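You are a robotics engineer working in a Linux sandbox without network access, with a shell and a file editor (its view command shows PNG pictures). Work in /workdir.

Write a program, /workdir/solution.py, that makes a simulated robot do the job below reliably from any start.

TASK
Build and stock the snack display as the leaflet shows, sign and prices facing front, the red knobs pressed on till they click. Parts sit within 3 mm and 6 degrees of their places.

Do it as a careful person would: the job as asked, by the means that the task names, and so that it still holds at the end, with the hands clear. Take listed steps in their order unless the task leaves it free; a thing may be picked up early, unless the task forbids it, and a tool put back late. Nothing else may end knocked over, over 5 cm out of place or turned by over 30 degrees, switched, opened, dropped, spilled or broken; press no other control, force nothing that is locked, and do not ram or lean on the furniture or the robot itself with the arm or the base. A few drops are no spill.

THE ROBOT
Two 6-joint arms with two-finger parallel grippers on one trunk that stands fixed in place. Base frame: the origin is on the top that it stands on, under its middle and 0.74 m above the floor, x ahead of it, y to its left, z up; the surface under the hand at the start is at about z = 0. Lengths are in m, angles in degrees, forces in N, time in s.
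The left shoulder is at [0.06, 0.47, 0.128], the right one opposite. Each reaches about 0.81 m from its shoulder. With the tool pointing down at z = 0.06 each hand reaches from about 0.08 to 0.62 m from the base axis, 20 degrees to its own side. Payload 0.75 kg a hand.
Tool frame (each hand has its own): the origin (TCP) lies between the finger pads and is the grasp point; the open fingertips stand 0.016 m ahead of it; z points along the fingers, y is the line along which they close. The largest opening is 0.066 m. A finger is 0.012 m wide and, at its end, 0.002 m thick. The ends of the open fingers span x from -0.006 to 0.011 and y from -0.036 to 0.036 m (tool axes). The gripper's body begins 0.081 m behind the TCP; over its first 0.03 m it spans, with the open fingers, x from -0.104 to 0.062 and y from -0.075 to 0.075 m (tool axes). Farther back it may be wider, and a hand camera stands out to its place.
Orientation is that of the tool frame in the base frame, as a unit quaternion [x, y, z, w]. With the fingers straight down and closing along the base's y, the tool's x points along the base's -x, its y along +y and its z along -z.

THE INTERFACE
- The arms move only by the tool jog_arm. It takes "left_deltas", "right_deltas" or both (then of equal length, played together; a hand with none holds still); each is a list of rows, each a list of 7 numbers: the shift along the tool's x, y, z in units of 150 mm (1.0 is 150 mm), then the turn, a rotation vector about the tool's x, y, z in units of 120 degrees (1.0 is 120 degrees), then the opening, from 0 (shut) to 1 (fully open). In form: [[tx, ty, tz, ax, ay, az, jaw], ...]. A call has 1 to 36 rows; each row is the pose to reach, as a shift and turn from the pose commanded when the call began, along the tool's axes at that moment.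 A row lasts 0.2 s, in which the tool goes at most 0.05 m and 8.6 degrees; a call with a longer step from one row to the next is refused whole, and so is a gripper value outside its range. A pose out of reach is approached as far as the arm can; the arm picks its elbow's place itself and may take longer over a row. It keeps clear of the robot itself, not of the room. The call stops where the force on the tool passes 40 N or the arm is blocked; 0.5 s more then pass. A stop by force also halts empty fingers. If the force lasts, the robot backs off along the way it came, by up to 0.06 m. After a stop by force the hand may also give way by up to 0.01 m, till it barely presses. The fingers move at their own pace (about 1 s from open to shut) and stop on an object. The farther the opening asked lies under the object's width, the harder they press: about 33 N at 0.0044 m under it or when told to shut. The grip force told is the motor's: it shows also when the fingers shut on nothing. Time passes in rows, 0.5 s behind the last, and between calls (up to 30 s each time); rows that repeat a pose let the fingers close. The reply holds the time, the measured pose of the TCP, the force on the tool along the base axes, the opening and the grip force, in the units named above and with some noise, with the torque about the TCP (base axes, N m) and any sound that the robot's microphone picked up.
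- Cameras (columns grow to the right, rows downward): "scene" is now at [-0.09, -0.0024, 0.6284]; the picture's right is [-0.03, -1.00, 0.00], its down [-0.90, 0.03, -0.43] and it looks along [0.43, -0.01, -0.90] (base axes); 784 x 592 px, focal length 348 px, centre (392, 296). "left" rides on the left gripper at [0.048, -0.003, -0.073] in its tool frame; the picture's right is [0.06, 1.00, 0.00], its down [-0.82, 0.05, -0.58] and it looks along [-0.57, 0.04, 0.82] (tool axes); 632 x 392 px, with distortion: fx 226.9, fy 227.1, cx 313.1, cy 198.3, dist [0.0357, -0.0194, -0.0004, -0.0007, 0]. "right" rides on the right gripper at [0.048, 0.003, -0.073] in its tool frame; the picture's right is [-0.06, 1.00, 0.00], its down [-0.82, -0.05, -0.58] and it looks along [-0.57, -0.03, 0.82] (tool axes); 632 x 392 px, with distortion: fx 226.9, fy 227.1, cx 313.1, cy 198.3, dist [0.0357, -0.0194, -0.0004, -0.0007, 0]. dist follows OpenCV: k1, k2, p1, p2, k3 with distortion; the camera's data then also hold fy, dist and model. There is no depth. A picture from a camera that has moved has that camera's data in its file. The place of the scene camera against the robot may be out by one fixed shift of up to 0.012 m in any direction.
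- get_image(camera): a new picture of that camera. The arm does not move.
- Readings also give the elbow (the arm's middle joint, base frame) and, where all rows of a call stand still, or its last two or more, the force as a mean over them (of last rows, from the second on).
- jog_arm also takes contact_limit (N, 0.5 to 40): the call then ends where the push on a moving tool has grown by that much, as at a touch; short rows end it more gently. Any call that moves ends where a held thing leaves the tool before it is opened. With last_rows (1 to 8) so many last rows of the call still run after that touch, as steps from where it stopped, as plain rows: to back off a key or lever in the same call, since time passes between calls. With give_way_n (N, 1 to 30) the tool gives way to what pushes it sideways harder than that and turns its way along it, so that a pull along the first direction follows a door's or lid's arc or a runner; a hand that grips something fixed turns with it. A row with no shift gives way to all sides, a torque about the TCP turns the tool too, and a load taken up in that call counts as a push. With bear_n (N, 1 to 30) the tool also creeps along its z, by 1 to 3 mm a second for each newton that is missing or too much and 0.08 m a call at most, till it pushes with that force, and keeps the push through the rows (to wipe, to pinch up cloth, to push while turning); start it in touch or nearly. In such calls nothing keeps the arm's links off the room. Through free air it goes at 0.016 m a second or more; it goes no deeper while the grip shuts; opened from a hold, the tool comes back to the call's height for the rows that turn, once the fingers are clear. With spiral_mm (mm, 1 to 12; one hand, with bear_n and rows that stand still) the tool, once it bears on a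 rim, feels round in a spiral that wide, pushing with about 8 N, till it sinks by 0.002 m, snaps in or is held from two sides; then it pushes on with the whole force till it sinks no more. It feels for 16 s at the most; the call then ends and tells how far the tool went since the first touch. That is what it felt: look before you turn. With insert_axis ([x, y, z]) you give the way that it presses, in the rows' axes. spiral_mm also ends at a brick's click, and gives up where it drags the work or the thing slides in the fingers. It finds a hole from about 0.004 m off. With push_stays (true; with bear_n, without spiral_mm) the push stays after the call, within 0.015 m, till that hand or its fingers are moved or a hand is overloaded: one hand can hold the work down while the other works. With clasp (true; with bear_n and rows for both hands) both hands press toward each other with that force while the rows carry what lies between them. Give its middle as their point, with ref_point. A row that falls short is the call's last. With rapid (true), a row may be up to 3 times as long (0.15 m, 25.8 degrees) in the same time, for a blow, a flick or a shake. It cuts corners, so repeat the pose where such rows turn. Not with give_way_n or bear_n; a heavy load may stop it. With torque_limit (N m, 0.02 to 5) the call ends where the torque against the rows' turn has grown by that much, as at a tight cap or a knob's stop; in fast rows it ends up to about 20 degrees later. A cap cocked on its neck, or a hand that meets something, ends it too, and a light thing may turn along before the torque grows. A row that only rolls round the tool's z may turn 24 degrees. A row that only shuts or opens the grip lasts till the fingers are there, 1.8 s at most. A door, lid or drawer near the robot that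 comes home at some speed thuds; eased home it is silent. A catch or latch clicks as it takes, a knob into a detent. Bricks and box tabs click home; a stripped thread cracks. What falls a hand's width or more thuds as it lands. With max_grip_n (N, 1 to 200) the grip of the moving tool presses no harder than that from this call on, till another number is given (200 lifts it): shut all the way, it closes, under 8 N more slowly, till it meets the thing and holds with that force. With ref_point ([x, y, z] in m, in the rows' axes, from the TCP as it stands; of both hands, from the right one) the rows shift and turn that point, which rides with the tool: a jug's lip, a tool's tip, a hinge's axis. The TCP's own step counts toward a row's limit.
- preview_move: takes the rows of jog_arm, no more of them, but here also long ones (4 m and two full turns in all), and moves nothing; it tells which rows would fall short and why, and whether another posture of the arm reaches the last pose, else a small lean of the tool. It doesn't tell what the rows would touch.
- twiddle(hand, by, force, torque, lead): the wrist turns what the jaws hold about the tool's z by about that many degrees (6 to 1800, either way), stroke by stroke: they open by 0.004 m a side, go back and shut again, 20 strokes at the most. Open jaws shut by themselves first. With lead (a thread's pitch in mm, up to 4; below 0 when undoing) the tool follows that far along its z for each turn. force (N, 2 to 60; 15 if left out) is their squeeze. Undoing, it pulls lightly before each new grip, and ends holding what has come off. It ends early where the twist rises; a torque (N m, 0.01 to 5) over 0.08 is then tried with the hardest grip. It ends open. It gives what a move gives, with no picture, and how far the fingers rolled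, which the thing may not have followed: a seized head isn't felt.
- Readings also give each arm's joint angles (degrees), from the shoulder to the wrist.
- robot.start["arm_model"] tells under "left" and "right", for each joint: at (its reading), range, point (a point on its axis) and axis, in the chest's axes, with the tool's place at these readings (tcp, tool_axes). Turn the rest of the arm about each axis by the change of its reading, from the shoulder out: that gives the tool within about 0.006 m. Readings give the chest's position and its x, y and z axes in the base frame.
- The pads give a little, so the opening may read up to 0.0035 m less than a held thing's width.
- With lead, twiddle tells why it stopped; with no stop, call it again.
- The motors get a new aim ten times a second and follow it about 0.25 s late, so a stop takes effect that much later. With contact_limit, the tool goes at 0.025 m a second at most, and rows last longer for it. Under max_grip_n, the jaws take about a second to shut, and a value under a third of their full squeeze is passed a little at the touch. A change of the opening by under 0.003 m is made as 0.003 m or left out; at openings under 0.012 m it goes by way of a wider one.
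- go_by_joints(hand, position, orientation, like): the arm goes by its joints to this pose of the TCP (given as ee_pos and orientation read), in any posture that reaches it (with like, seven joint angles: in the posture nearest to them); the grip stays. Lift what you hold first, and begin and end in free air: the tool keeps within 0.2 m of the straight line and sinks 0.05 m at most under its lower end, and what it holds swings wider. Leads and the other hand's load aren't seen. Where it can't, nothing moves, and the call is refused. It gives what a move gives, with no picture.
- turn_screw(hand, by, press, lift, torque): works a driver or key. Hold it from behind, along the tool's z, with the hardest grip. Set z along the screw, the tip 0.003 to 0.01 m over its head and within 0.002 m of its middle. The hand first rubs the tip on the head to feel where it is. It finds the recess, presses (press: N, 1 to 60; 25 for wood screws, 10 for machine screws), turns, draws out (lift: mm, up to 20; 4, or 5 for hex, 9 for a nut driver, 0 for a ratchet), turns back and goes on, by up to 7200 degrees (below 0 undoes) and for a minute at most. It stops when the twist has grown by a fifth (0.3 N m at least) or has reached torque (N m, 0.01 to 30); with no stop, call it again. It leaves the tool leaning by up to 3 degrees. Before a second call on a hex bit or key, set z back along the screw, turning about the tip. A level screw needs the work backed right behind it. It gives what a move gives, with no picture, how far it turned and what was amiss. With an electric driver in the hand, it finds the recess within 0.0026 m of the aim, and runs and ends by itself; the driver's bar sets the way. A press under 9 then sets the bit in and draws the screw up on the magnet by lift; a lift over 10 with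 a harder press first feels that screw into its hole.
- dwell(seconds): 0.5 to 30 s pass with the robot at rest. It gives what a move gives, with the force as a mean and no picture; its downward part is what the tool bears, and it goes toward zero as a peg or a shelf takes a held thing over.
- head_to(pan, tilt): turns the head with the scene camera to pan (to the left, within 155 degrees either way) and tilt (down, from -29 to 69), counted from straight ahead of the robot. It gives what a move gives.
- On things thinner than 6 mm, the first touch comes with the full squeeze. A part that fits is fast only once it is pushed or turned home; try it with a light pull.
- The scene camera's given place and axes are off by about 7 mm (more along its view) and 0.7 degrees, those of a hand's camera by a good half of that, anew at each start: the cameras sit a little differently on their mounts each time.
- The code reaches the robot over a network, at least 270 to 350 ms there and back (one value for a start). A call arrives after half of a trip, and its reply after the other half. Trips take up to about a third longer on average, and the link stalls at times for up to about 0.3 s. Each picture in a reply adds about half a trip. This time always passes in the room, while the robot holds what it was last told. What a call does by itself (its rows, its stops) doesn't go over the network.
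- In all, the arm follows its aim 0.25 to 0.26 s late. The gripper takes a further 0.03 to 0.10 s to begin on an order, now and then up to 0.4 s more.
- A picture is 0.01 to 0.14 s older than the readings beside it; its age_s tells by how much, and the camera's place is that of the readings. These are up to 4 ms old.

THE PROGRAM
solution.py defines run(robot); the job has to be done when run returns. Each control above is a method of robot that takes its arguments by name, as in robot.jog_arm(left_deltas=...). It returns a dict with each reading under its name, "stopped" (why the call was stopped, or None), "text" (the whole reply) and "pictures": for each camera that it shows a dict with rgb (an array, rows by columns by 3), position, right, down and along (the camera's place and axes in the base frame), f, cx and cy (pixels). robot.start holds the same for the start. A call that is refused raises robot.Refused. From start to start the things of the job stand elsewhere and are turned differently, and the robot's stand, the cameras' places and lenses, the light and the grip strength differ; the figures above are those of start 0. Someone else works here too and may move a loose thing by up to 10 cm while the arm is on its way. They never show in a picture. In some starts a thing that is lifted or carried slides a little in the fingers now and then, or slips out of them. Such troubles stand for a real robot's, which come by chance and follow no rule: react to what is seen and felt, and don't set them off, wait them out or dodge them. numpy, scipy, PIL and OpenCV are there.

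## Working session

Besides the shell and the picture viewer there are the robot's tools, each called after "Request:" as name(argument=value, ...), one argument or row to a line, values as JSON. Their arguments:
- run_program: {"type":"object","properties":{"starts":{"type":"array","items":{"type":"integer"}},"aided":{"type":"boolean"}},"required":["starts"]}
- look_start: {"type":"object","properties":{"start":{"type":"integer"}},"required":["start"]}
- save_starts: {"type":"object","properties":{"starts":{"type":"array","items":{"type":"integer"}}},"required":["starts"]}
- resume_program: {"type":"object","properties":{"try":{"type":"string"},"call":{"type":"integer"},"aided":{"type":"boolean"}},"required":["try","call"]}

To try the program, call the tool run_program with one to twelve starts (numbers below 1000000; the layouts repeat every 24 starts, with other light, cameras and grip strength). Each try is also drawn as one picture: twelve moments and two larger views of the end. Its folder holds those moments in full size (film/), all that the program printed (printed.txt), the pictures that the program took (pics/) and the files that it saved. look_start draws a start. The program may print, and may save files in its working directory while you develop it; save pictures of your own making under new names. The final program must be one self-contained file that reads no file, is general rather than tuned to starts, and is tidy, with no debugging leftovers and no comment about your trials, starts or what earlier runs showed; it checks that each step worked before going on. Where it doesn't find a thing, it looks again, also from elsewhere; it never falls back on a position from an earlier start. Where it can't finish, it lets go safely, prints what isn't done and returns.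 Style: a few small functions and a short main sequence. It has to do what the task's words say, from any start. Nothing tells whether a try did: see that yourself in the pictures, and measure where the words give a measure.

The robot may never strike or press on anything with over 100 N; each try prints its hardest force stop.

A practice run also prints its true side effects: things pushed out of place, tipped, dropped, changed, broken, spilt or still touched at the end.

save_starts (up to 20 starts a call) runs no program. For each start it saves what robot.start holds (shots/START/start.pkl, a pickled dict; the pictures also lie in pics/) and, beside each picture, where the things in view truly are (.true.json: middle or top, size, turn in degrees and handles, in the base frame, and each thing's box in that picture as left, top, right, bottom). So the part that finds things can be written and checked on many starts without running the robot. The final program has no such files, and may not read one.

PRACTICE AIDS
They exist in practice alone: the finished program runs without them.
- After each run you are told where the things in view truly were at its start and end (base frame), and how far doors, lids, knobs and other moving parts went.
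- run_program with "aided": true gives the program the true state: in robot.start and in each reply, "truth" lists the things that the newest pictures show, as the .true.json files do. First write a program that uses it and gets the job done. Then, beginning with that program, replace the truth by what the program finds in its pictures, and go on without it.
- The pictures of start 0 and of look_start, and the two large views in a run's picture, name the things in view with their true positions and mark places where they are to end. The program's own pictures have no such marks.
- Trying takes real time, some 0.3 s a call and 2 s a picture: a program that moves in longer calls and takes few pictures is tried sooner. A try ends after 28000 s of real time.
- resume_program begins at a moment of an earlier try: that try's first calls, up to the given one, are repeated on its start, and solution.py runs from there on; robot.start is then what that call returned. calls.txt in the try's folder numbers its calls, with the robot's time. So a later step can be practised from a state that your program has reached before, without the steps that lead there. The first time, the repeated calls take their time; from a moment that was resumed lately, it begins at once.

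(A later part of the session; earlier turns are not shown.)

```bash
cd /workdir && cat src/g_arm.py; cat dev/log.py; cat exp/mock.py
```

```text
# ---------------------------------------------------------------- moving an arm

GENTLE = 6


class Arm:
    """Drives one arm by its joint readings. Each joint trails its aim by some slack, so the aims lead by as much."""

    SLACK = np.array([0.15, 0.9, 0.5, 0.3, 0.33, 0.15]) * DEG

    def __init__(self, robot, world, side):
        self.robot, self.world, self.side, self.tool = robot, world, side, world.tools[side]
        self.aim, self.jaw = self.tool.q.copy(), 1.0
        self.load, self.grip, self.least, self.clicked, self.barred = None, None, 0.0, False, []

    def jog(self, aims, **options):
        """Plays the aims as rows; returns why the arm stopped short, if it did."""
        while len(aims):
            steps = step_of(inv(forward(self.side, self.aim)) @ forward(self.side, aims[:36]))
            count = np.argmax(np.r_[norm(steps[:, 3:]) > 160 * DEG, True])
            rows = np.c_[steps[:, :3] / 0.15, steps[:, 3:] / (120 * DEG), np.full(len(steps), self.jaw)][:count]
            reply = self.robot.jog_arm(**{f'{self.side}_deltas': rows.tolist()}, **options)
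            self.tool.move_to(joints_in(reply, self.side))
            self.world.widths[self.side] = reply[f'{self.side}_width']
            self.clicked |= 'snap' in str(reply.get('heard'))
            reason = reply['stopped'] or next((key for key in reply if 'out of reach' in key), None)
            self.aim, aims = self.tool.q.copy() if reason else aims[count - 1], aims[count:]
            self.feel_load()
            if reason:
                return reason
        return None

    def rows_through(self, aims, pace):
        """Spreads the way through the aims over rows that are short enough."""
        rows = []
        for a, b in zip([self.aim] + aims, aims):
            shares = np.linspace(0, 1, 40)
            T = forward(self.side, a + np.outer(shares, b - a))
            steps = step_of(inv(T[:-1]) @ T[1:])
            walked = np.r_[0, np.cumsum(np.maximum(norm(steps[:, :3]) / 0.046, norm(steps[:, 3:]) / (8 * DEG)) + 1e-9)] / pace
            rows += list(a + np.outer(np.interp(np.linspace(0, walked[-1], 2 + int(walked[-1]))[1:], walked, shares), b - a))
        return np.array(rows)

    def follow(self, path, pace=1.0, ease=True, free=True, **options):
        """Takes the joints through the readings in path, and leaves them at ease or ready to go on the same way."""
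        path = np.vstack([self.tool.q, *path])
        if np.any(path[1:, 2] < CRANK + 3 * DEG):
            raise Trouble(f'the {self.side} arm cannot reach that far')
        ways = (np.diff(path, axis=0) / (0.08 * DEG)).clip(-1, 1)
        aims = path + np.vstack([ways[:1], ways]) * self.SLACK
        aims[:, 0] = aims[:, 0].clip(None, JOINT_HIGH[0] + 1.1 * DEG)
        aims = list(aims)
        reason = self.jog(self.rows_through(aims + [aims[-1], path[-1]] * ease, pace), **options)
        if free and not reason:
            self.aim = self.aim + 0.85 * abs(ways[-1]) * (self.tool.q - path[-1])
        return reason

    def must_follow(self, path, pace=1.0, ease=True):
        reason = self.follow(path, pace, ease)
        if reason:
            self.barred.append(self.tool.q)
            raise Trouble(f'the {self.side} arm fell short ({reason})')

    def line(self, T, step=12 * MM, start=None):
        """The readings along the straight line to a true pose of the tool."""
        here = self.tool.pose() if start is None else start
        way = step_of(inv(here) @ T)
        count = 1 + int(max(norm(way[:3]) / step, norm(way[3:]) / (4 * DEG)))
        return [self.tool.reading_for(here @ motion(way * k / count)) for k in range(1, count + 1)]

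    def approach(self, T, way, within, ease=True):
        """Comes in to a pose along a way, and does so anew while it misses sideways; every move scatters a little."""
        for tries in range(4):
            start = shift(*-way * (1 if tries == 0 else 8 * MM / norm(way))) @ T
            self.must_follow(self.line(start) + self.line(T, start=start), ease=ease)
            miss = self.tool.pose()[:3, 3] - T[:3, 3]
            if norm(np.cross(miss, unit(way))) < within * (1 + 0.2 * tries) and abs(miss @ unit(way)) < 2 * MM:
                return

    def step(self, T, free):
        """One short move that leaves the joints ready to go on the same way."""
        return self.follow([self.tool.reading_for(T)], 0.5, ease=False, free=free)

    def press(self, force, rows=6):
        """Bears straight down for a moment."""
        axis = -forward(self.side, self.aim)[:3, :3].T @ forward(self.side, self.tool.q)[:3, :3] @ self.tool.pose()[Z, :3]
        start, aim = self.tool.q, self.aim
        self.jog(np.array([aim] * rows), bear_n=force, insert_axis=axis.tolist())
        self.aim = aim + self.tool.q - start

    def route(self):
        return Route(self.world, self.side, self.world.widths[self.side], self.load, self.barred, self.world.floor())

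    def travel(self, T):
        """Backs out of where it is, and goes round everything till it stands clear on the way in to a pose."""
        route, goal = self.route(), self.tool.reading_for(T)
        if excess(goal) > 4 * DEG:
            raise Trouble(f'the {self.side} arm cannot reach that far')
        out, back = (route.way_out(q + self.tool.offsets(q)) for q in (self.tool.q, goal))
        self.must_follow([q - self.tool.offsets(q) for q in out[1:] + route.between(out[-1], back[-1])])

    def spread(self, width):
        """Sets the opening of the empty fingers, once they are well clear of everything."""
        before = self.world.widths[self.side]
        if out := self.route().way_out(self.tool.q + self.tool.offsets(self.tool.q))[1:]:
            self.must_follow([q - self.tool.offsets(q) for q in out])
        if self.fingers(width) > width + 5 * MM:
            self.fingers(before)
            raise Trouble(f'the {self.side} fingers have caught on something')

    def park(self):
        T = shift(0.25, 0.45 * SIDES[self.side], 0.28) @ spin(Y, np.pi)
        if abs(inverse(self.side, T) - self.tool.q).max() > 10 * DEG:
            self.travel(T)

    def rise(self):
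        """Lifts the hand over the tallest part, before anything is known of the table."""
        q = self.tool.q.copy()
        while forward(self.side, q)[Z, 3] < 0.28:
            q[1] -= DEG
        self.must_follow([q])

    def fingers(self, width, rise=0.0, **options):
        """Moves the fingers, and returns their opening; a hand that has pressed has to rise meanwhile, or it springs down."""
        self.jaw = width / OPENING
        rising = shift(z=np.r_[0.5, 1, 1, 1, 1] * rise) @ forward(self.side, self.aim)
        self.jog(inverse(self.side, rising) if rise else np.array([self.aim] * 2), **options)
        return self.world.widths[self.side]

    def take(self, part, move):
        """Shuts the fingers on a part, which rides on the hand from now on; the pads centre and square it."""
        self.grip = grip = move.grip
        width = self.fingers(0, max_grip_n=GENTLE if part.kind == 'bag' else 200)
        if not max(0.85 * grip.width - 2.5 * MM, 0.3 * MM) < width < grip.width + 3 * MM:
            part.doubted = True
            raise Trouble(f'the fingers shut on {width / MM:.0f} mm, which is not the {part}')
        if part.kind == 'bag':
            share = round(width / grip.width, 2)
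            part.shape = bag(share, 1.02) if grip.width > 40 * MM else bag(1.0, np.clip(share, 0.88, 0.94))
        part.turn(move.pick_turn)
        part.attach(self.tool)
        part.loosen(np.diag(np.square([0.5 * MM, 4 * MM, 0.5 * MM, 3 * DEG, 1 * DEG, 4 * DEG])), self.tool.pose())
        A = adjoint(grip.pose)
        part.pin(self.tool, inv(grip.pose), A @ np.diag(np.square([9 * MM, 0.5 * MM, 9 * MM, 0.7 * DEG, 9 * DEG, 0.7 * DEG])) @ A.T)
        self.load, self.least, self.clicked = part, 0.5 * width, False

    def present_use(self):
        """The grip as the load lies in the fingers now."""
        return Use(self.side, Grip(self.load.kind, inv(self.load.local), self.grip.width, 0), np.eye(4), 0)

    def feel_load(self):
        if self.load and self.world.widths[self.side] < self.least:
            part = self.unload()
            part.known, part.doubted = False, True
            raise Trouble(f'the {part} has slipped out of the fingers')

    def unload(self):
        part, self.load = self.load, None
        if part:
            part.shape = SHAPES[part.kind]
            part.attach(None)
        return part

    def release(self, play, rise=0.0):
        self.unload()
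        self.fingers(opening_for(self.grip.width, play), rise, max_grip_n=200)
        self.aim = self.aim.clip(self.tool.q - 1.2 * self.SLACK, self.tool.q + 1.2 * self.SLACK)

    def settle(self):
        """After a mishap: makes sure of the load, or else opens the fingers."""
        if self.jaw == 0:
            with contextlib.suppress(Trouble):
                self.jog(np.array([self.aim] * 8))
            if not self.load:
                self.release(PICK_PLAY)

    def let_down(self):
        """The last resort: lowers the load till it stands on something, lets go, and draws back."""
        if self.load:
            drop = carry(self.load.pose(), self.load.shape.corners)[:, Z].min()
            self.follow(self.line(shift(z=-drop) @ self.tool.pose()), 0.5, ease=False, free=False, contact_limit=15)
            self.release(PICK_PLAY)
            self.back_off()

    def back_off(self, rise=0.0):
        lifted = shift(z=rise) @ self.tool.pose()
        self.must_follow(self.line(lifted) * bool(rise) + self.line(lifted @ shift(z=-self.grip.back), start=lifted))


def joints_in(reply, side):
    return inverse(side, pose(Rotation.from_quat(reply[f'{side}_orientation']), reply[f'{side}_ee_pos']))
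# ---- development only
import gzip, os, pickle, sys, time, traceback, functools
np.set_printoptions(suppress=True, linewidth=200, precision=2)
DEV = dict(calls=0, t=0.0, shots=0, job=None)


class Pick(pickle.Pickler):
    def persistent_id(self, o):
        if isinstance(o, type) and globals().get(o.__name__) is o and o.__module__ == Job.__module__: return ('cls', o.__name__)
        if o is DEV.get('robot'): return ('robot', 0)
        if isinstance(o, Shape): return next((('shape', k) for k, s in SHAPES.items() if s is o), None)
        if isinstance(o, Fit): return ('none', 0)


class Unpick(pickle.Unpickler):
    def load(self):
        Part.missed, Part.maybe_inverted, World.wall = 0, False, None
        return super().load()

    def persistent_load(self, p):
        return {'cls': lambda: globals()[p[1]], 'robot': lambda: DEV.get('robot'), 'shape': lambda: SHAPES[p[1]], 'none': lambda: None}[p[0]]()


class Counted:
    def __init__(self, robot): self.__dict__.update(robot=robot, start=robot.start, Refused=robot.Refused)

    def __getattr__(self, name):
        def call(**k):
            r = getattr(self.robot, name)(**k); DEV['calls'] += 1; DEV['t'] = r.get('time', DEV['t'])
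            if name == 'jog_arm': DEV['last'] = r
            if name == 'get_image': DEV['raw'] = r['pictures'][k['camera']]
            if name not in ('get_image', 'preview_move'):
                with open('replies.txt', 'a') as f: f.write('#%d %s %s %s\n' % (DEV['calls'], name, {a: (len(b) if 'deltas' in a else b) for a, b in k.items()}, {a: b for a, b in r.items() if a not in ('text', 'pictures', 'truth')}))
                extra = {a: b for a, b in r.items() if b and a not in ('text', 'pictures', 'truth', 'time') and not a.startswith(('left_', 'right_', 'chest', 'head', 'left joints', 'right joints'))}
                if extra: say('   reply', str(extra)[:150])
            return r
        return call


def say(*a):
    with open('log.txt', 'a') as f: print('%4d %6.1f' % (DEV['calls'], DEV['t']), *a, file=f)


def six(T): x = step_of(T); return np.r_[x[:3] / MM, x[3:] / DEG].round(1)


def gripname(m):
    G = m.grip.pose; p = (G @ shift(x=2 * MM))[:3, 3] / MM
    return '%s w%d@%d,%d lean%d cost%.1f%s' % (m.side, m.grip.width / MM + .5, round(p[0]), round(p[2]), round(np.arctan2(G[2, 0], -G[2, 2]) / DEG), m.cost, '' if m.spot is None else ' to %s%s' % (m.spot[:2, 3], '' if m.spot[2, 2] > .99 else ' up %s' % m.spot[2, :3].round(1)))


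def wrap(cls, name, before=None, after=None):
    if not hasattr(cls, name): return
    f = getattr(cls, name)

    @functools.wraps(f)
    def g(*a, **k):
        if before: before(*a, **k)
        try: r = f(*a, **k)
        except Trouble as t:
            if not getattr(t, 'said', 0): t.said = 1; say('TROUBLE in', name, ':', t)
            raise
        if after: after(r, *a, **k)
        return r
    setattr(cls, name, g)


def tracked(verdicts, w, p, subjects=()):
    DEV['shots'] += 1; k = 2 if p.camera.parent else 1
    im = cv2.resize(np.clip(p.rgb[:, :, ::-1], 0, 255).astype('u1'), None, fx=k, fy=k, interpolation=cv2.INTER_CUBIC)
    for a in w.known():
        for u in Outline(p, a.shape, inv(p.camera.pose()) @ a.pose(), w.screens(p, a)).pixels:
            cv2.circle(im, tuple(np.round((u + .5) * k - .5).astype(int)), 0, {False: (0, 0, 255), None: (255, 0, 255)}.get(verdicts.get(a), (255, 255, 0) if a.colour != 'white' else (255, 0, 0)), -1)
    cv2.imwrite('o%04d.jpg' % DEV['calls'], im)
    fits = DEV.pop('fits', {})
    say('   look', *['%s:%s' % (str(a).replace(' ', '_'), 'unseen' if a not in verdicts else '%s(e%.2f p%.2f s%.0f n%d d%.1f/%.1f)' % (('ok' if verdicts[a] else 'NO') + 'W' * fits[a].wide, fits[a].edges, fits[a].paint, fits[a].surprise, fits[a].count, norm(fits[a].step[:3]) / MM, norm(fits[a].step[3:]) / DEG)) for a in w.parts if (a in subjects and p.camera.parent) or (verdicts.get(a) is False and (a.parent or not p.camera.parent))])


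def before_track(w, p, subjects=()):
    if os.path.exists('/workdir/dev/KEEP'):
        with gzip.open('w%04d.pkl' % DEV['calls'], 'wb', 1) as f: Pick(f).dump((w, {k: v for k, v in DEV.get('raw', {}).items() if k != 'rgb'}, p.camera, list(subjects)))


def keep_state(job, seat):
    say('=====', seat.name)
    with gzip.open('state%04d.pkl' % DEV['calls'], 'wb', 1) as f: Pick(f).dump(job)


wrap(World, 'track', before_track, tracked)
wrap(World, 'fit', None, lambda r, w, p, a: (setattr(r, 'wide', DEV.get('nth', 0)), 'nth' in DEV and DEV.update(nth=DEV['nth'] + 1), DEV.setdefault('fits', {}).__setitem__(a, r)))
wrap(World, 'thorough_fit', lambda *a: DEV.update(nth=0), lambda r, w, p, a: (DEV.pop('nth'), DEV['fits'].__setitem__(a, r)))
wrap(World, 'read', lambda w, p, a: DEV.update(v0=(a.print_votes, a.pose()[2, 2], a.maybe_inverted)), lambda r, w, p, a: (a.print_votes != DEV['v0'][0]) and say('   vote', a, round(a.print_votes - DEV['v0'][0], 2), 'INVERTED' * int(abs(a.pose()[2, 2] - DEV['v0'][1]) > .5), 'unsure' * int(a.maybe_inverted)))
wrap(Job, 'verify', lambda j, s, *a: a or say('RECHECK', s.name, s.part.missed))
wrap(Job, 'install', keep_state)
def things(j): say('   missing:', *[str(p) for p in j.world.parts if not p.known], '| loose:', *['%s%s' % (str(p).replace(' ', '_'), (p.middle() / MM).round().astype(int).tolist()) for p in j.world.loose()])
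def probed(i, *h): say('   probed', six(motion(i.where())).tolist(), 'F', DEV['last'][i.arm.side + '_contact_force'], *h)
def fwrap(name, after):
    f = globals()[name]
    def g(*a, **k):
        r = f(*a, **k); after(r, *a, **k); return r
    globals()[name] = g
wrap(Job, 'begin', None, lambda r, j: (things(j), [say('   faults', s, (a.tool.offsets(a.tool.q) / DEG).round(1)) for s, a in j.arms.items()]))
wrap(Job, 'recover', lambda j: say('recover'))
wrap(Job, 'leans', None, lambda r, j, p: r and say('   LEANS', six(inv(j.sign.home(j.world)) @ j.sign.part.pose())))
wrap(Job, 'search', lambda j, p: say('search', p))
wrap(Job, 'glance', lambda j: say('glance'))
fwrap('detect', lambda r, w, p, a, *_: DEV['calls'] > 7 and say('   detect', a, round(r, 2), (a.middle() / MM).round(), 'up', a.pose()[2, :3].round(1)))
fwrap('sits', lambda r, p, home: say('   sits', six(inv(home) @ p.pose()), r))
wrap(Job, 'pick', lambda j, a, p, m: say('pick', p, (p.middle() / MM).round(), gripname(m)), lambda r, j, a, p, m: say('   in hand', six(m.grip.pose @ p.local)))
wrap(Job, 'prepare', lambda j: (keep_state(j, Seat('prepare', '', [], 0)), say('   leaflet', j.world.leaflet and (on_table(j.world.cameras['scene'].view, j.world.leaflet[0])[:, :2].ravel().round(3).tolist(), round(j.world.leaflet[1] / DEG)), 'wall', j.world.wall is not None and wall_block(j.world)[0][0, 3].round(3))))
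wrap(Insertion, 'come_over', None, lambda r, i: probed(i, 'came over'))
wrap(Job, 'set_down', lambda *a: say('set down'))
wrap(Job, 'leave', lambda j, a, p, s: say('leave; in hand', six(a.grip.pose @ inv(a.tool.pose()) @ p.pose())))
wrap(Insertion, 'run', lambda i: (DEV.update(ins=i), say('insert', six(i.way[1]))))
wrap(Insertion, 'line_up', None, lambda r, i, *_: probed(i, 'lined up', r))
wrap(Insertion, 'roll_in', lambda i: DEV.update(roll=[]), lambda r, i: (say('   roll', *DEV.pop('roll')), probed(i, 'rolled', r)))
wrap(Arm, 'step', None, lambda r, a, *_, **k: 'roll' in DEV and DEV['roll'].append(str(six(motion(DEV['ins'].where()))[:3].tolist()).replace(' ', '')))
wrap(Insertion, 'sink', None, lambda r, i: probed(i, 'sunk', r))
wrap(Arm, 'press', None, lambda r, a, f, *_: probed(DEV['ins'], 'pressed', f))
wrap(Arm, 'fingers', lambda a, *_, **k: DEV.update(T0=a.tool.pose()), lambda r, a, w, *_, **k: say('   grip %.1f -> %.1f' % (w / MM, r / MM), DEV['last'][a.side + '_finger_force'], 'tool moved', ((a.tool.pose() - DEV['T0'])[:3, 3] / MM).round(1)))
wrap(Arm, 'approach', lambda *a, **k: DEV.update(c0=DEV['calls']), lambda r, a, T, *w, **k: say('   approached', six(inv(T) @ a.tool.pose()), 'in', DEV['calls'] - DEV['c0']))
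for n in ('travel', 'must_follow'): wrap(Arm, n)
final_run = run


def run(robot):
    DEV['robot'] = robot = Counted(robot); t0 = time.process_time()
    for f in ('log.txt', 'replies.txt'): open(f, 'w')
    try:
        resume = open('/workdir/dev/RESUME').read().split() if os.path.exists('/workdir/dev/RESUME') else None
        if resume:
            DEV['calls'] = int(resume[1]); job = Unpick(gzip.open('/workdir/runs/%s/state%04d.pkl' % (resume[0], DEV['calls']), 'rb')).load()
            job.sign = job.seats[2]; job.sign.depth = 67 * MM; [setattr(c, 'gains', getattr(c, 'gains', [])) for c in job.world.cameras.values()]; exec(' '.join(resume[2:]), dict(globals(), job=job)); job.build(); job.finish()
        else: final_run(robot)
    except Trouble as t: print('TROUBLE', t)
    except Exception: say(traceback.format_exc()); print(traceback.format_exc()[-300:])
    say('end; cpu %.0f' % (time.process_time() - t0))


def keep_follow(arm, path, *a, **k): DEV['f0'] = (arm.tool.q.copy(), arm.aim.copy(), np.array(path).reshape(-1, 6)[-4:].copy())
def kept_follow(r, arm, path, *a, **k):
    with open('follows.pkl', 'ab') as f: pickle.dump((DEV['calls'], arm.side, str(arm.load), a, k, *DEV['f0'], arm.tool.q.copy(), arm.aim.copy(), r), f)
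wrap(Arm, 'follow', keep_follow, kept_follow)
"""python exp/mock.py LAYOUT [seed]: runs solution.py on a crude kinematic stand-in"""
import sys,pickle,os,time
exec(compile(open(os.environ.get('SOL','/workdir/solution.py')).read(),'solution.py','exec'))
np.set_printoptions(suppress=True,linewidth=200,precision=2)
RGB={'black':(70,70,72),'yellow':(225,185,20),'white':(235,235,230),'pink':(215,75,120),'green':(50,150,50),'blue':(35,85,175),'red':(190,25,22),'tan':(205,170,100)}
EV={k:[int(x) for x in os.environ.get(k.upper(),'').split()] for k in ('drop','move')}
class Mock:
    grabs=0
    class Refused(Exception): pass
    def __init__(s,n,seed=0):
        s.rng=r=np.random.default_rng(seed+n); L=pickle.load(open('/workdir/exp/layouts.pkl','rb'))[n]; st=pickle.load(open(f'/workdir/shots/{n}/start.pkl','rb'))
        s.T=[T.copy() for T in L['poses']]; s.leaf=L['leaf']; s.data=st['pictures']; s.t=0; s.calls=s.pics=0; s.warn=set(); s.shapes=[SHAPES[k] for k,_ in KIT]
        s.q={h:joints_in(st,h) for h in SIDES}; s.cmd={h:forward(h,s.q[h]) for h in SIDES}; s.w=dict.fromkeys(SIDES,0.066); s.held=dict.fromkeys(SIDES)
        s.off={h:r.normal(0,1.1*DEG,6) for h in SIDES}; s.h=np.array([0.15,.9,0.5,0.3,0.33,0.15])*DEG*r.uniform(.85,1.15,6)
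        s.nom={h:inv(s.cmd[h])@pose_of_picture(s.data[h]) for h in SIDES}; s.scene=pose_of_picture(s.data['scene'])
        s.err={c:motion(r.normal(0,[.002]*3+[.003]*3)*(2 if c=='scene' else 1)) for c in s.data}
        s.start=dict(s.reply(),pictures={c:s.render(c) for c in s.data})
    def true(s,h): return forward(h,s.q[h]+s.off[h])
    def reply(s,stopped=None):
        r=dict(stopped=stopped,text='',time=round(s.t,1))
        for h in SIDES:
            T=forward(h,s.q[h]); r.update({h+'_ee_pos':T[:3,3].round(4).tolist(),h+'_orientation':Rotation.from_matrix(T[:3,:3]).as_quat().round(3).tolist(),h+'_width':s.w[h],h+'_contact_force':[0,0,0],h+'_finger_force':0})
        return r
    def render(s,c):
        d=dict(s.data[c]); d.pop('dist',0); C0=s.scene if c=='scene' else forward(c,s.q[c])@s.nom[c]; C=(s.scene if c=='scene' else s.true(c)@s.nom[c])@s.err[c]; M=inv(C)
        d.update(position=C0[:3,3],right=C0[:3,0],down=C0[:3,1],along=C0[:3,2]); H,W=d['rgb'].shape[:2]; im=np.zeros((2*H,2*W,3),'u1')+np.array([178,130,85],'u1')
        def poly(P,col):
            P=carry(M,P); Q=[]
            for a,b in zip(P,np.roll(P,-1,0)):
                if a[2]>.01: Q.append(a)
                if (a[2]>.01)!=(b[2]>.01): Q.append(a+(b-a)*(.01-a[2])/(b[2]-a[2]))
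            if len(Q)>2: Q=np.array(Q); cv2.fillConvexPoly(im,(((d['f']*Q[:,:2]/Q[:,2:]+[d['cx'],d['cy']])*2+.5).clip(-9000,9000)*16).astype('i4'),[float(x) for x in col],8,4)
        a,b=s.leaf; n=np.cross([0,0,1],unit(b-a))*.13+[0,0,.27]; poly(np.array([a,b,b+n,a+n]),(230,230,228))
        items=[(k,T,S,RGB[KIT[k][1]]) for k,(T,S) in enumerate(zip(s.T,s.shapes))]; faces=[]
        if c!='scene': items.append((-1,s.true(c),fingers(s.w[c]),(30,30,32)))
        for k,T,S,col in items:
            eye=(inv(T)@C)[:3,3]; kind=KIT[k][0] if k>=0 else ''
            for j,(P,V) in enumerate(zip(S.planes,S.hulls)):
                dist=9 if kind=='plinth' and j==0 else 1+norm(carry(T,V.mean(0)[None])[0]-C[:3,3])-.3*T[2,3]+.1*(kind=='shelf')-(k<0)-1.5*(kind=='bag' and any(v and v[0]==k for v in s.held.values()))
                for p in P[P[:,:3]@eye>P[:,3]]:
                    v=V[abs(V@p[:3]-p[3])<3e-6]
                    if len(v)<3: continue
                    u=v-v.mean(0); v=v[np.argsort(np.arctan2(np.cross(u[0],u)@p[:3],u@u[0]))]
                    faces.append((dist,carry(T,v),np.array(RGB['tan'] if kind=='plinth' and j else col)*(.78+.22*(T[:3,:3]@p[:3])@[-.4,.3,.86])))
                if j==0:
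                    rims={'plinth':[(disc(12.5,x,78),22) for x in (-98,98)]+[(rect(37,15,x,-82),22) for x in (-66,0,66)],'shelf':[(disc(4.4,x),24) for x in (-108,108)]+[(rect(53,27,x),24) for x in (-66,0,66)]}.get(kind,[])
                    faces+=[(dist-1e-6,carry(T,np.c_[r,np.full(len(r),z)]*MM),np.array(col)*.55) for r,z in rims if eye[2]>z*MM]
                if (kind,j) in (('tag',0),('header',2)) and eye[1]<-.007:
                    x,y,z=(12,-7,(16,29)) if kind=='tag' else (50,-3,(36,47)); faces.append((dist-1e-6,carry(T,np.array([[-x,y,z[0]],[x,y,z[0]],[x,y,z[1]],[-x,y,z[1]]])*MM),(240,240,240) if kind=='tag' else (200,30,30)))
        for _,P,col in sorted(faces,key=lambda f:-f[0]): poly(P,col)
        d['rgb']=np.clip(cv2.GaussianBlur(cv2.resize(im,(W,H),interpolation=cv2.INTER_AREA),(0,0),.7)+s.rng.normal(0,2,(H,W,3)),0,255).astype('u1'); return d
    def get_image(s,camera): s.t+=.5; s.pics+=1; return dict(pictures={camera:s.render(camera)})
    def head_to(s,pan,tilt):
        s.scene=shift(-.08,0,.64)@spin(Z,pan*DEG)@pose(Rotation.from_matrix([[0,0,1],[-1,0,0],[0,-1,0]]),(0,0,0))@spin(X,-tilt*DEG); return s.reply()
    def preview_move(s,**k): return dict(text='every row is in reach',stopped=None)
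    def dwell(s,seconds): return s.reply()
    def free(s,k,R,r):
        room=Room([(np.eye(4),b) for b in BODY_BLOCKS]+[(T,b) for j,(T,S) in enumerate(zip(s.T,s.shapes)) if j!=k and T[2,3]<.005+.02*(k>0) for b in S.blocks])
        while True:
            T=shift(*s.T[k][:2,3]+s.rng.normal(0,r,2))@R
            if room.gaps(carry(T,s.shapes[k].outline)).min()>.01: return T
    def check(s,h):
        k=s.held[h] and s.held[h][0]; m,r=arm_balls(h,s.q[h]+s.off[h],s.w[h])
        for j,(T,S) in enumerate(zip(s.T,s.shapes)):
            if j!=k and norm(T[:3,3]-m[0])<.45:
                g=Room([(T,b) for b in S.blocks]).gaps(m)-r
                if g.min()<-.003 and not (KIT[j][0] in('shelf','bag') and g[PALM].min()>0 and norm((inv(T)@s.true(h))[1:2,3])<.016) and (j,k) not in s.warn: s.warn.add((j,k)); print('   MOCK:',s.calls+s.pics,'arm',h,'ball',g.argmin(),'hits',KIT[j],round(g.min()*1e3,1))
    def jog_arm(s,left_deltas=None,right_deltas=None,**o):
        h='left' if left_deltas else 'right'; rows=np.array(left_deltas or right_deltas); s.calls+=1; s.t+=.9+.2*len(rows)
        P=s.cmd[h]@motion(rows[:,:6]*([.15]*3+[120*DEG]*3)); D=step_of(inv(np.array([s.cmd[h],*P[:-1]]))@P)
        if len(rows)>36 or norm(D[:,:3]).max()>.05 or norm(D[:,3:]).max()>8.6*DEG or not 0<=rows[:,6].min()<=rows[:,6].max()<=1: raise s.Refused('rows')
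        z=None
        if s.held[h]:
            k=s.held[h][0]; kind=KIT[k][0]; U=s.T[k]; r=(inv(s.T[0])@U)[:3,3]/MM
            z=0 if abs(r[0])>130 or abs(r[1])>102 else dict(mast=10,header=151,knob=208,riser=22,shelf=22 if r[1]<0 else 62,bag=30 if r[1]<0 else 70,tag=10)[kind]
        if 'bear_n' in o and kind=='knob': s.T[k]=shift(z=z*MM-U[2,3])@U; s.held[h]=(k,inv(s.true(h))@s.T[k],s.held[h][2]); return dict(s.reply(),heard='snap')
        if 'bear_n' in o:
            s.q[h]=inverse(h,shift(z=z*MM-U[2,3])@forward(h,s.q[h])); s.cmd[h]=forward(h,s.q[h]); s.T[k]=s.true(h)@s.held[h][1]; return s.reply()
        if abs(rows[:,:6]).max()>1e-9: P=P@motion(s.rng.normal(0,[.0003]*3+[.002]*3))
        for T,row in zip(P,rows):
            a=inverse(h,T)
            if not np.isfinite(a).all() or a[0]>76.3*DEG+s.h[0]: s.cmd[h]=forward(h,s.q[h]); return dict(s.reply(),**{h+' hand out of reach':1})
            s.cmd[h]=T; s.q[h]=np.clip(s.q[h],a-s.h,a+s.h); w=row[6]*.066; E=s.true(h)
            if s.held[h]:
                k,G,wd=s.held[h]; s.T[k]=E@G
                if w>wd:
                    s.held[h]=None; U=s.T[k]
                    if abs(U[2,3]-z*MM)<.008: s.T[k]=shift(*U[:2,3],z*MM)@spin(Z,np.arctan2(U[1,0],U[0,0]))
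                elif s.grabs in EV['drop'] and s.T[k][2,3]>.06:
                    EV['drop'].remove(s.grabs); s.held[h]=None; R=RESTING[KIT[k][0]]; s.T[k]=s.free(k,spin(Z,s.rng.uniform(0,6.3))@lay(s.shapes[k],R[s.rng.integers(len(R))]),.06); s.w[h]=0; print('   MOCK: dropped',KIT[k],s.T[k][:3,3],s.T[k][2,:3]); return s.reply('the held thing left the tool')
            elif w<s.w[h]-.002:
                for k,U in enumerate(s.T):
                    if k and norm(U[:3,3]-E[:3,3])<.25:
                        for G,wd in [(g.pose,g.width) for g in GRIPS[KIT[k][0]]]:
                            d=step_of(inv(U@ALIKE[KIT[k][0]]@G)@E); ok=(norm(d[:,:3])<.006)&(norm(d[:,3:])<9*DEG)
                            if ok.any() and w<wd<s.w[h]+.001: s.held[h]=(k,inv(E)@U,wd)
                s.grabs+=bool(s.held[h])
            for k in list(EV['move']):
                if k>=0 and norm(s.T[k][:3,3]-E[:3,3])<.2 and s.t>100 and not s.held[h] or k<0 and s.grabs==-k and s.held[h]:
                    EV['move'].remove(k); k=max(k,0); R=s.T[k].copy(); R[:2,3]=0; N=s.free(k,R,.05)@inv(s.T[k]); print('   MOCK: moved',KIT[k],N[:3,3])
                    for j in [j for j in range(len(s.T)) if j==k or (k==0 and s.T[j][2,3]>.005 and not any(v and v[0]==j for v in s.held.values()))]: s.T[j]=N@s.T[j]
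            s.w[h]=s.held[h][2]-.001 if s.held[h] else w; s.check(h)
            if 'contact_limit' in o and z is not None and s.T[k][2,3]<z*MM: s.cmd[h]=forward(h,s.q[h]); return s.reply('contact')
        return s.reply()
if __name__=='__main__':
    m=Mock(int(sys.argv[1]),int(sys.argv[2]) if len(sys.argv)>2 else 0); D=os.environ.get('D','/tmp/mock'); os.system(f'rm -rf {D}; mkdir -p {D}'); os.chdir(D); t0=time.time(); run(m)
    print('MOCK sim %.0f s, %d calls, %d pictures, cpu %.0f s'%(m.t,m.calls,m.pics,time.time()-t0))
    print(*[f'{KIT[k][0]}{((inv(m.T[0])@T)[:3,3]*1000).round(1).tolist()}' for k,T in enumerate(m.T) if k and norm((inv(m.T[0])@T)[:2,3])<.14])
```

```bash
cd /workdir && sed -n 1,260p src/f_plan.py
```

```text
# ---------------------------------------------------------------- planning: grips, places to regrip, and ways between them

LIFT, PICK_PLAY, PUT_PLAY, REGRIP, FAR_FETCHED = 35 * MM, 7 * MM, 2.5 * MM, 2.5, 50
ALIKE = {kind: spin(Z, np.arange(0, 360, 360 if kind in PRINTS else 180 if shape.turns else 7.5) * DEG) for kind, shape in SHAPES.items()}


class Grip:
    """A pose of the tool on a part, with the fingers' opening there, and how far back they are clear of the part."""

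    def __init__(self, kind, pose, width, cost):
        self.pose, self.width, self.cost = pose, width, cost
        points = carry(inv(pose), SHAPES[kind].points)
        between = abs(points[:, X] - 2 * MM) < 10 * MM - 0.3 * points[:, Z].clip(-0.06, 0)
        self.back = np.clip(26 * MM - points[between, Z].min(), 25 * MM, 60 * MM)
        self.sound = np.all(Room([(inv(pose), b) for b in SHAPES[kind].blocks]).gaps(PALM_BALLS[:, :3]) > PALM_BALLS[:, 3] + 4 * MM)


def hold(width, spots, ahead, headings, leans, cost=0.0, best=0, blind=99):
    """Grips that pinch the spots (x, z) with the fingers' point ahead of the TCP.

    With a lean above 0 the camera is on top, and from the lean called blind on it cannot see the part's foot.
    """
    return [(shift(x * MM, 0, z * MM) @ spin(Z, heading * DEG) @ spin(Y, np.pi + lean * DEG) @ shift(-2 * MM, 0, -ahead * MM),
             width * MM, cost + ((lean - best) / 50) ** 2 + 3 * (lean >= blind))
            for x, z in spots for heading in headings for lean in leans]


def both(x, z):
    return [(-x, z), (x, z)]


LEANS, SLIGHT = range(-60, 61, 10), range(-30, 31, 10)
HOLDS = {
    'mast': hold(18, [(0, 75), (0, 100), (0, 130)], 0, [0], range(40, 91, 10), best=60)
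            + hold(18, [(0, 130)], 0, [0], range(-70, -39, 10), 2, best=-50) + hold(12, [(0, 195)], 0, [0], LEANS, 8),
    'header': hold(6, [(0, 40)], 0, [0, 180], LEANS) + hold(6, both(35, 40), 0, [0, 180], LEANS, 0.3)
    + hold(6, both(65, 40), 0, [0, 180], LEANS, 1),
    'knob': hold(27, [(0, 18.5)], 3, [0], range(-30, 61, 10), best=-10, blind=10)
    + hold(27, [(0, 18.5)], 3, [0], (-60, -50, -40), 3, best=-10),
    'riser': hold(28, [(0, 30)], 3, [0], LEANS),
    'shelf': hold(40, [(0, 16)], 5, [0], LEANS) + hold(40, both(33, 16), 5, [0], LEANS, 0.3) + hold(40, both(66, 16), 5, [0], LEANS, 3)
             + hold(13, both(33, 20), 8, [90], SLIGHT, 1) + hold(27.5, both(106.25, 20), 8, [90], SLIGHT, 4),
    'bag': hold(52, [(0, 45), (0, 56)], 5, [90], LEANS, blind=20) + hold(52, [(0, 68)], 8, [90], LEANS, 0.5, blind=20)
           + hold(26, [(0, 33)], 5, [0], LEANS, 0.7, blind=10) + hold(3.3, [(0, 76.5)], 11, [0], range(-50, 51, 10), 6, blind=10),
    'tag': hold(36, [(0, 25)], 8, [90, 270], LEANS, blind=20) + hold(36, [(0, 27)], 11, [90, 270], range(-15, 11, 5), 0.5)
           + hold(14, [(0, 25)], 8, [0, 180], LEANS, 0.3),
}
# Shallow grips, for parts that lie on their sides.
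HOLDS['mast'] += hold(18, [(0, 100), (0, 130)], 10, [0], (-70, -60, 50, 60, 70, 80, 90), 4, best=60)
HOLDS['knob'] += hold(27, [(0, 18.5)], 8, [0], (-60, -40, -20, 20, 40, 50), 4)
HOLDS['tag'] += hold(36, [(0, 22)], 13, [90, 270], (-60, -50, 40, 50), 3)
# A header that lies flat is taken by its long edges, and goes on the masts from a level hand.
HOLDS['header'] += [(shift(z=27.5 * MM) @ spin(X, face * DEG) @ T, width, cost) for face in (-90, 90)
                    for T, width, cost in hold(55, [(0, 0)], 9, [0, 180], range(-45, 46, 15), 12)]
# Grips from all round, that can only lay a fallen part down anew.
AROUND = range(-165, 181, 15)
RESCUES = {'mast': hold(18, [(0, 75), (0, 100)], 10, [0], AROUND), 'header': [], 'knob': hold(27, [(0, 18.5)], 8, [0], AROUND),
           'riser': hold(28, [(0, 22)], 8, [0], AROUND), 'shelf': hold(27.5, both(106.25, 20), 8, [90], (-50, -40, 40, 50)),
           'bag': hold(52, [(0, 25), (0, 45)], 9, [90], AROUND) + hold(26, [(0, 25)], 5, [0], AROUND),
           'tag': hold(36, [(0, 16)], 12, [90, 270], AROUND) + hold(14, [(0, 16)], 8, [0, 180], AROUND)}


def opening_for(width, play):
    return min(width + 2 * play, OPENING)


class Room:
    """The blocks that a moving arm has to keep clear of."""

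    def __init__(self, placed):
        blocks = np.array([b for _, b in placed])
        self.frames = inv(np.array([T for T, _ in placed]) @ shift(*blocks[:, :3].T)).astype(np.float32)
        self.halves, self.radii = blocks[:, None, 3:6].astype(np.float32), blocks[:, 6:].astype(np.float32)

    @classmethod
    def of(cls, world, but=(), give=0.0):
        """The room without some parts, and with the bags smaller by what they give."""
        placed = [(np.eye(4), b) for b in BODY_BLOCKS]
        placed += [(part.pose(), b - np.r_[0, 0, 0, give, give, 0, 0] * (part.kind == 'bag'))
                   for part in world.known(but) for b in part.shape.blocks]
        return cls(placed + [make(world) for make, seen in ((leaflet_block, world.leaflet), (wall_block, world.wall)) if seen is not None])

    def distances(self, points, chosen):
        beyond = abs(carry(self.frames[chosen], points.astype(np.float32))) - self.halves[chosen]
        x, y, z = beyond[..., X] + self.radii[chosen], beyond[..., Y] + self.radii[chosen], beyond[..., Z]
        flat = np.hypot(x.clip(0), y.clip(0)) + np.minimum(np.maximum(x, y), 0) - self.radii[chosen]
        return np.hypot(flat.clip(0), z.clip(0)) + np.minimum(np.maximum(flat, z), 0)

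    def gaps(self, points):
        """How far each point is from the nearest block, as long as that is under 0.08 m."""
        flat = points.reshape(-1, 3)
        middle = flat.mean(0)
        near = self.distances(middle[None], slice(None))[:, 0] < norm(flat - middle).max() + 0.08
        return self.distances(flat, near).min(0, initial=1).reshape(points.shape[:-1])


def arm_gaps(room, side, q, width, floor=0.0):
    """The least gap of the palm and links, and that of the fingers."""
    middles, radii = arm_balls(side, q, width)
    gaps = [np.minimum(room.gaps(middles[..., k, :]), middles[..., k, Z] - floor) - radii[k] for k in (PALM, FINGERS, LINKS)]
    return np.minimum(gaps[0].min(-1), gaps[2].min(-1)), gaps[1].min(-1)


def widest_play(world, side, part, grip):
    """How far the fingers can open where they stand, and still back out freely."""
    room, q = Room.of(world, [part]), inverse(side, world.tools[side].pose() @ shift(z=-np.linspace(0, grip.back, 4)))
    plays = [play for play in np.arange(3, 9) * MM if arm_gaps(room, side, q, opening_for(grip.width, play))[1].min() > 1.5 * MM]
    return max(plays, default=PUT_PLAY)


def strain(q):
    """Grows towards the ends of the joints' ranges, and has no end beyond them."""
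    near = np.exp(-np.minimum(q - JOINT_LOW, JOINT_HIGH - q).clip(-AT_A_PINCH) / (np.array([3, 5, 10, 10, 8, 10]) * DEG)).sum(-1)
    return np.where(within_limits(q), near, np.inf)


BODY, SHYNESS = Room([(np.eye(4), b) for b in BODY_BLOCKS]), 13 * MM
GRIPS, RESCUE_GRIPS = ({kind: [grip for grip in (Grip(kind, *entry) for entry in entries) if grip.sound] for kind, entries in table.items()}
                       for table in (HOLDS, RESCUES))


class Use:
    """How a hand takes or leaves a part at a place: with which grip, from which side of the part, and at what cost."""

    def __init__(self, side, grip, turn=None, cost=np.inf):
        self.side, self.grip, self.turn, self.cost = side, grip, turn, cost


def readings(world, side, T):
    tool = world.tools[side]
    return inverse(side, T) - tool.offsets(tool.q)


def rate(world, room, part, place, side, grip, rise=LIFT, play=PICK_PLAY):
    """The best way to use a grip at a place: free and easy on the joints, also on the ways back and up, and with a view of the foot."""
    T = place @ ALIKE[part.kind] @ grip.pose
    stations = np.stack([T, T @ shift(z=-grip.back / 2), T @ shift(z=-grip.back), shift(z=rise / 2) @ T, shift(z=rise) @ T], 1)
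    q = readings(world, side, stations)
    costs = strain(q).max(1) + np.where(np.ptp(q, axis=1).max(1) < 60 * DEG, 0, np.inf)
    chosen = np.argsort(costs)[:np.isfinite(costs).sum()][:24]
    if not len(chosen):
        return Use(side, grip)
    palm, tips = (gaps.min(1) for gaps in arm_gaps(room, side, inverse(side, stations[chosen]), opening_for(grip.width, play)))
    own = np.minimum(*arm_gaps(BODY, side, q[chosen, :4:3], opening_for(grip.width, play), -1)).min(1) - SHYNESS
    crowding = np.exp(-abs(palm) / (10 * MM)) + np.exp(-abs(tips) / (2 * MM)) + np.exp(-own.clip(-8 * MM) / (5 * MM))
    eyes, foot = (stations[chosen, ::3] @ world.cameras[side].local)[..., None, :3, 3], place[:3, 3] + [0, 0, rise - 8 * MM]
    hidden = np.mean(room.gaps(foot + (eyes - foot) * np.linspace(0.3, 0.9, 12)[:, None]).min(-1) < 3 * MM, 1)
    costs = np.where((palm > 3 * MM) & (tips > 0), costs[chosen] + 3 * crowding + 3 * hidden, np.inf)
    return Use(side, grip, ALIKE[part.kind][chosen[costs.argmin()]], costs.min())


def guess(world, room, part, places, side, grip):
    """Roughly what rate would find at each of many places; a few balls stand for the arm."""
    q = readings(world, side, places[:, None] @ ALIKE[part.kind][::1 + len(ALIKE[part.kind]) // 8] @ grip.pose)
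    costs = strain(q) + 0.3 * RANDOM.random(q.shape[:-1])
    q, costs = q[np.arange(len(q)), costs.argmin(1)], costs.min(1)
    if (reached := np.isfinite(costs)).any():
        middles, radii = arm_balls(side, q[reached], grip.width)
        gaps = np.minimum(room.gaps(middles[:, COARSE]), middles[:, COARSE, Z]) - radii[COARSE]
        costs[reached] += 3 * np.exp(-gaps.min(1).clip(-25 * MM) / (10 * MM))
    return costs


# The half sizes of what enters (mm), how far the part is tipped about y and x as it does,
# and how far it keeps off the wall (mm; below 0 over a pin).
ROUND = [(1, 0), (0.7, 0.7), (0, 1)]
TIPS = {'mast': (12, 12, 12 * np.array(ROUND), 1.5), 'header': (6, 6, [(0, 17)], -1.4), 'knob': (6, 6, 16 * np.array(ROUND), -1.5),
        'riser': (3, 3, 10 * np.array(ROUND), -0.5), 'shelf': (3, 3, [(0, 9)], -0.5),
        'bag': (26, 13, [(5, 11)], 1.8), 'tag': (18, 7, [(7, 15)], 1.5)}
HEIGHTS = np.array([9, 4.5, 2, -1, -3.5, -6, -9])


def entry(kind, x, y):
    """A way into a seat, as poses over its mouth: the lowest point dips in beside the wall, leans on it, and the part rights itself."""
    half_x, half_y, _, margin = TIPS[kind]
    boxy = kind in ('bag', 'tag')
    tip = np.interp(HEIGHTS, [-9, 4.5, 9], [0, 1.5, 1.7]) * DEG
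    way = (np.sign if boxy else unit)(np.array([x, y]))
    aside = margin * np.interp(HEIGHTS, [-9, -4, 0, 4.5, 9], [0, 0.8, -1, -2.5, -2.5])[:, None] * way
    drop = tip * norm(np.array([half_x * x, half_y * y])) * (1.4 if boxy else 1)
    return shift(*aside.T * MM, (HEIGHTS + drop + (kind == 'knob') * (HEIGHTS > -5) * 2) * MM) @ motion(np.outer(tip, [0, 0, 0, -y, x, 0]))


def best_entries(world, side, part, width, place):
    """Entries that are easy on the joints, turn none of them back, and keep clear; place gives the hand's poses for them."""
    room, rated = Room.of(world, [part]), []
    top = part.shape.outline[part.shape.outline[:, Z] > 20 * MM]
    tips = sorted({(s * x, t * y) for x, y in TIPS[part.kind][2] for s in (-1, 1) for t in (-1, 1)})
    for (x, y), scale in itertools.product(tips, (1, 0.6, 0.2)):
        way = entry(part.kind, x * scale, y * scale)
        poses = place(way)
        q = readings(world, side, poses)
        palm, pads = arm_gaps(room, side, inverse(side, poses), width)
        if within_limits(q).all() and palm.min() > -MM:
            near = min(pads.min(), room.gaps(carry(poses[:3] @ part.local, top)).min() if part.kind != 'header' else 1)
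            steps = np.diff(q[:5], axis=0)
            wavering = Arm.SLACK / DEG @ np.exp(-(steps * np.sign(steps.sum(0))).min(0).clip(0) / (0.2 * DEG))
            rated.append((strain(q).max() + 3 * np.exp(-palm.min() / (10 * MM)) + 3 * np.exp(-near / (2 * MM)) + wavering - 3 * scale, way))
    if not rated:
        raise Trouble(f'the {side} arm cannot tip the {part} into its place')
    rated.sort(key=lambda option: option[0])
    return [way for cost, way in rated[:4] if cost < rated[0][0] + 1.5]


class Move:
    """One hand takes the part, and leaves it at its seat or at a spot on the table."""

    def __init__(self, cost, take, leave, spot=None):
        self.cost, self.side, self.grip, self.pick_turn, self.put_turn, self.spot = cost, take.side, take.grip, take.turn, leave.turn, spot


def cheapest(options):
    return min(options, key=lambda option: option.cost)


def wear(part, side, grip):
    """The cost of a grip for being like those that have failed on the part."""
    return sum(count * np.exp(-norm(step_of(inv(failed.pose) @ grip.pose)) / 0.3)
               for (hand, failed), count in part.tried.items() if hand == side)


def ways_to_take(world, room, part, grips=GRIPS):
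    takes = [rate(world, room, part, part.pose(), side, grip) for side in SIDES for grip in grips[part.kind]]
    for take in takes:
        take.cost += 0.3 * take.grip.cost + wear(part, take.side, take.grip)
    return takes


def plan_move(world, part, goal, rise, later=None):
    """The next move that gets a part to its goal, by way of a free spot on the table if no one grip suits both ends.

    With later, the room as it will be at the part's turn, the move ends at a spot where the part can wait for that.
    """
    room = Room.of(world, [part])
    takes = ways_to_take(world, room, part)
    if np.isinf(cheapest(takes).cost):
        takes = ways_to_take(world, Room.of(world, [part], 7 * MM), part)
    leaves = [rate(world, later or room, part, goal, take.side, take.grip, rise, PUT_PLAY) for take in takes]
    for leave in leaves:
        leave.cost = 2 * leave.cost + 0.7 * leave.grip.cost + wear(part, leave.side, leave.grip)
    if np.isinf(cheapest(leaves).cost):
        raise Trouble(f'no hand can bring the {part} to its place')
    unread = np.inf if later else 30 * (part.maybe_inverted and fallen(part))
    best = cheapest(Move(unread + take.cost + leave.cost, take, leave) for take, leave in zip(takes, leaves))
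    for _ in range(4):
        if best.cost > cheapest(takes).cost + cheapest(leaves).cost + REGRIP + 1.5:
            best = cheapest([best] + regrips(world, (room, later or room), part, takes, leaves))
        if best.cost < FAR_FETCHED:
            break
    if np.isinf(best.cost) and fallen(part):
        best = cheapest([best] + tumbles(world, room, part))
    if np.isinf(best.cost):
        raise Trouble(f'no hand can take the {part} any further')
    return best


def fallen(part):
    return part.pose()[Z, Z] < 0.9
```

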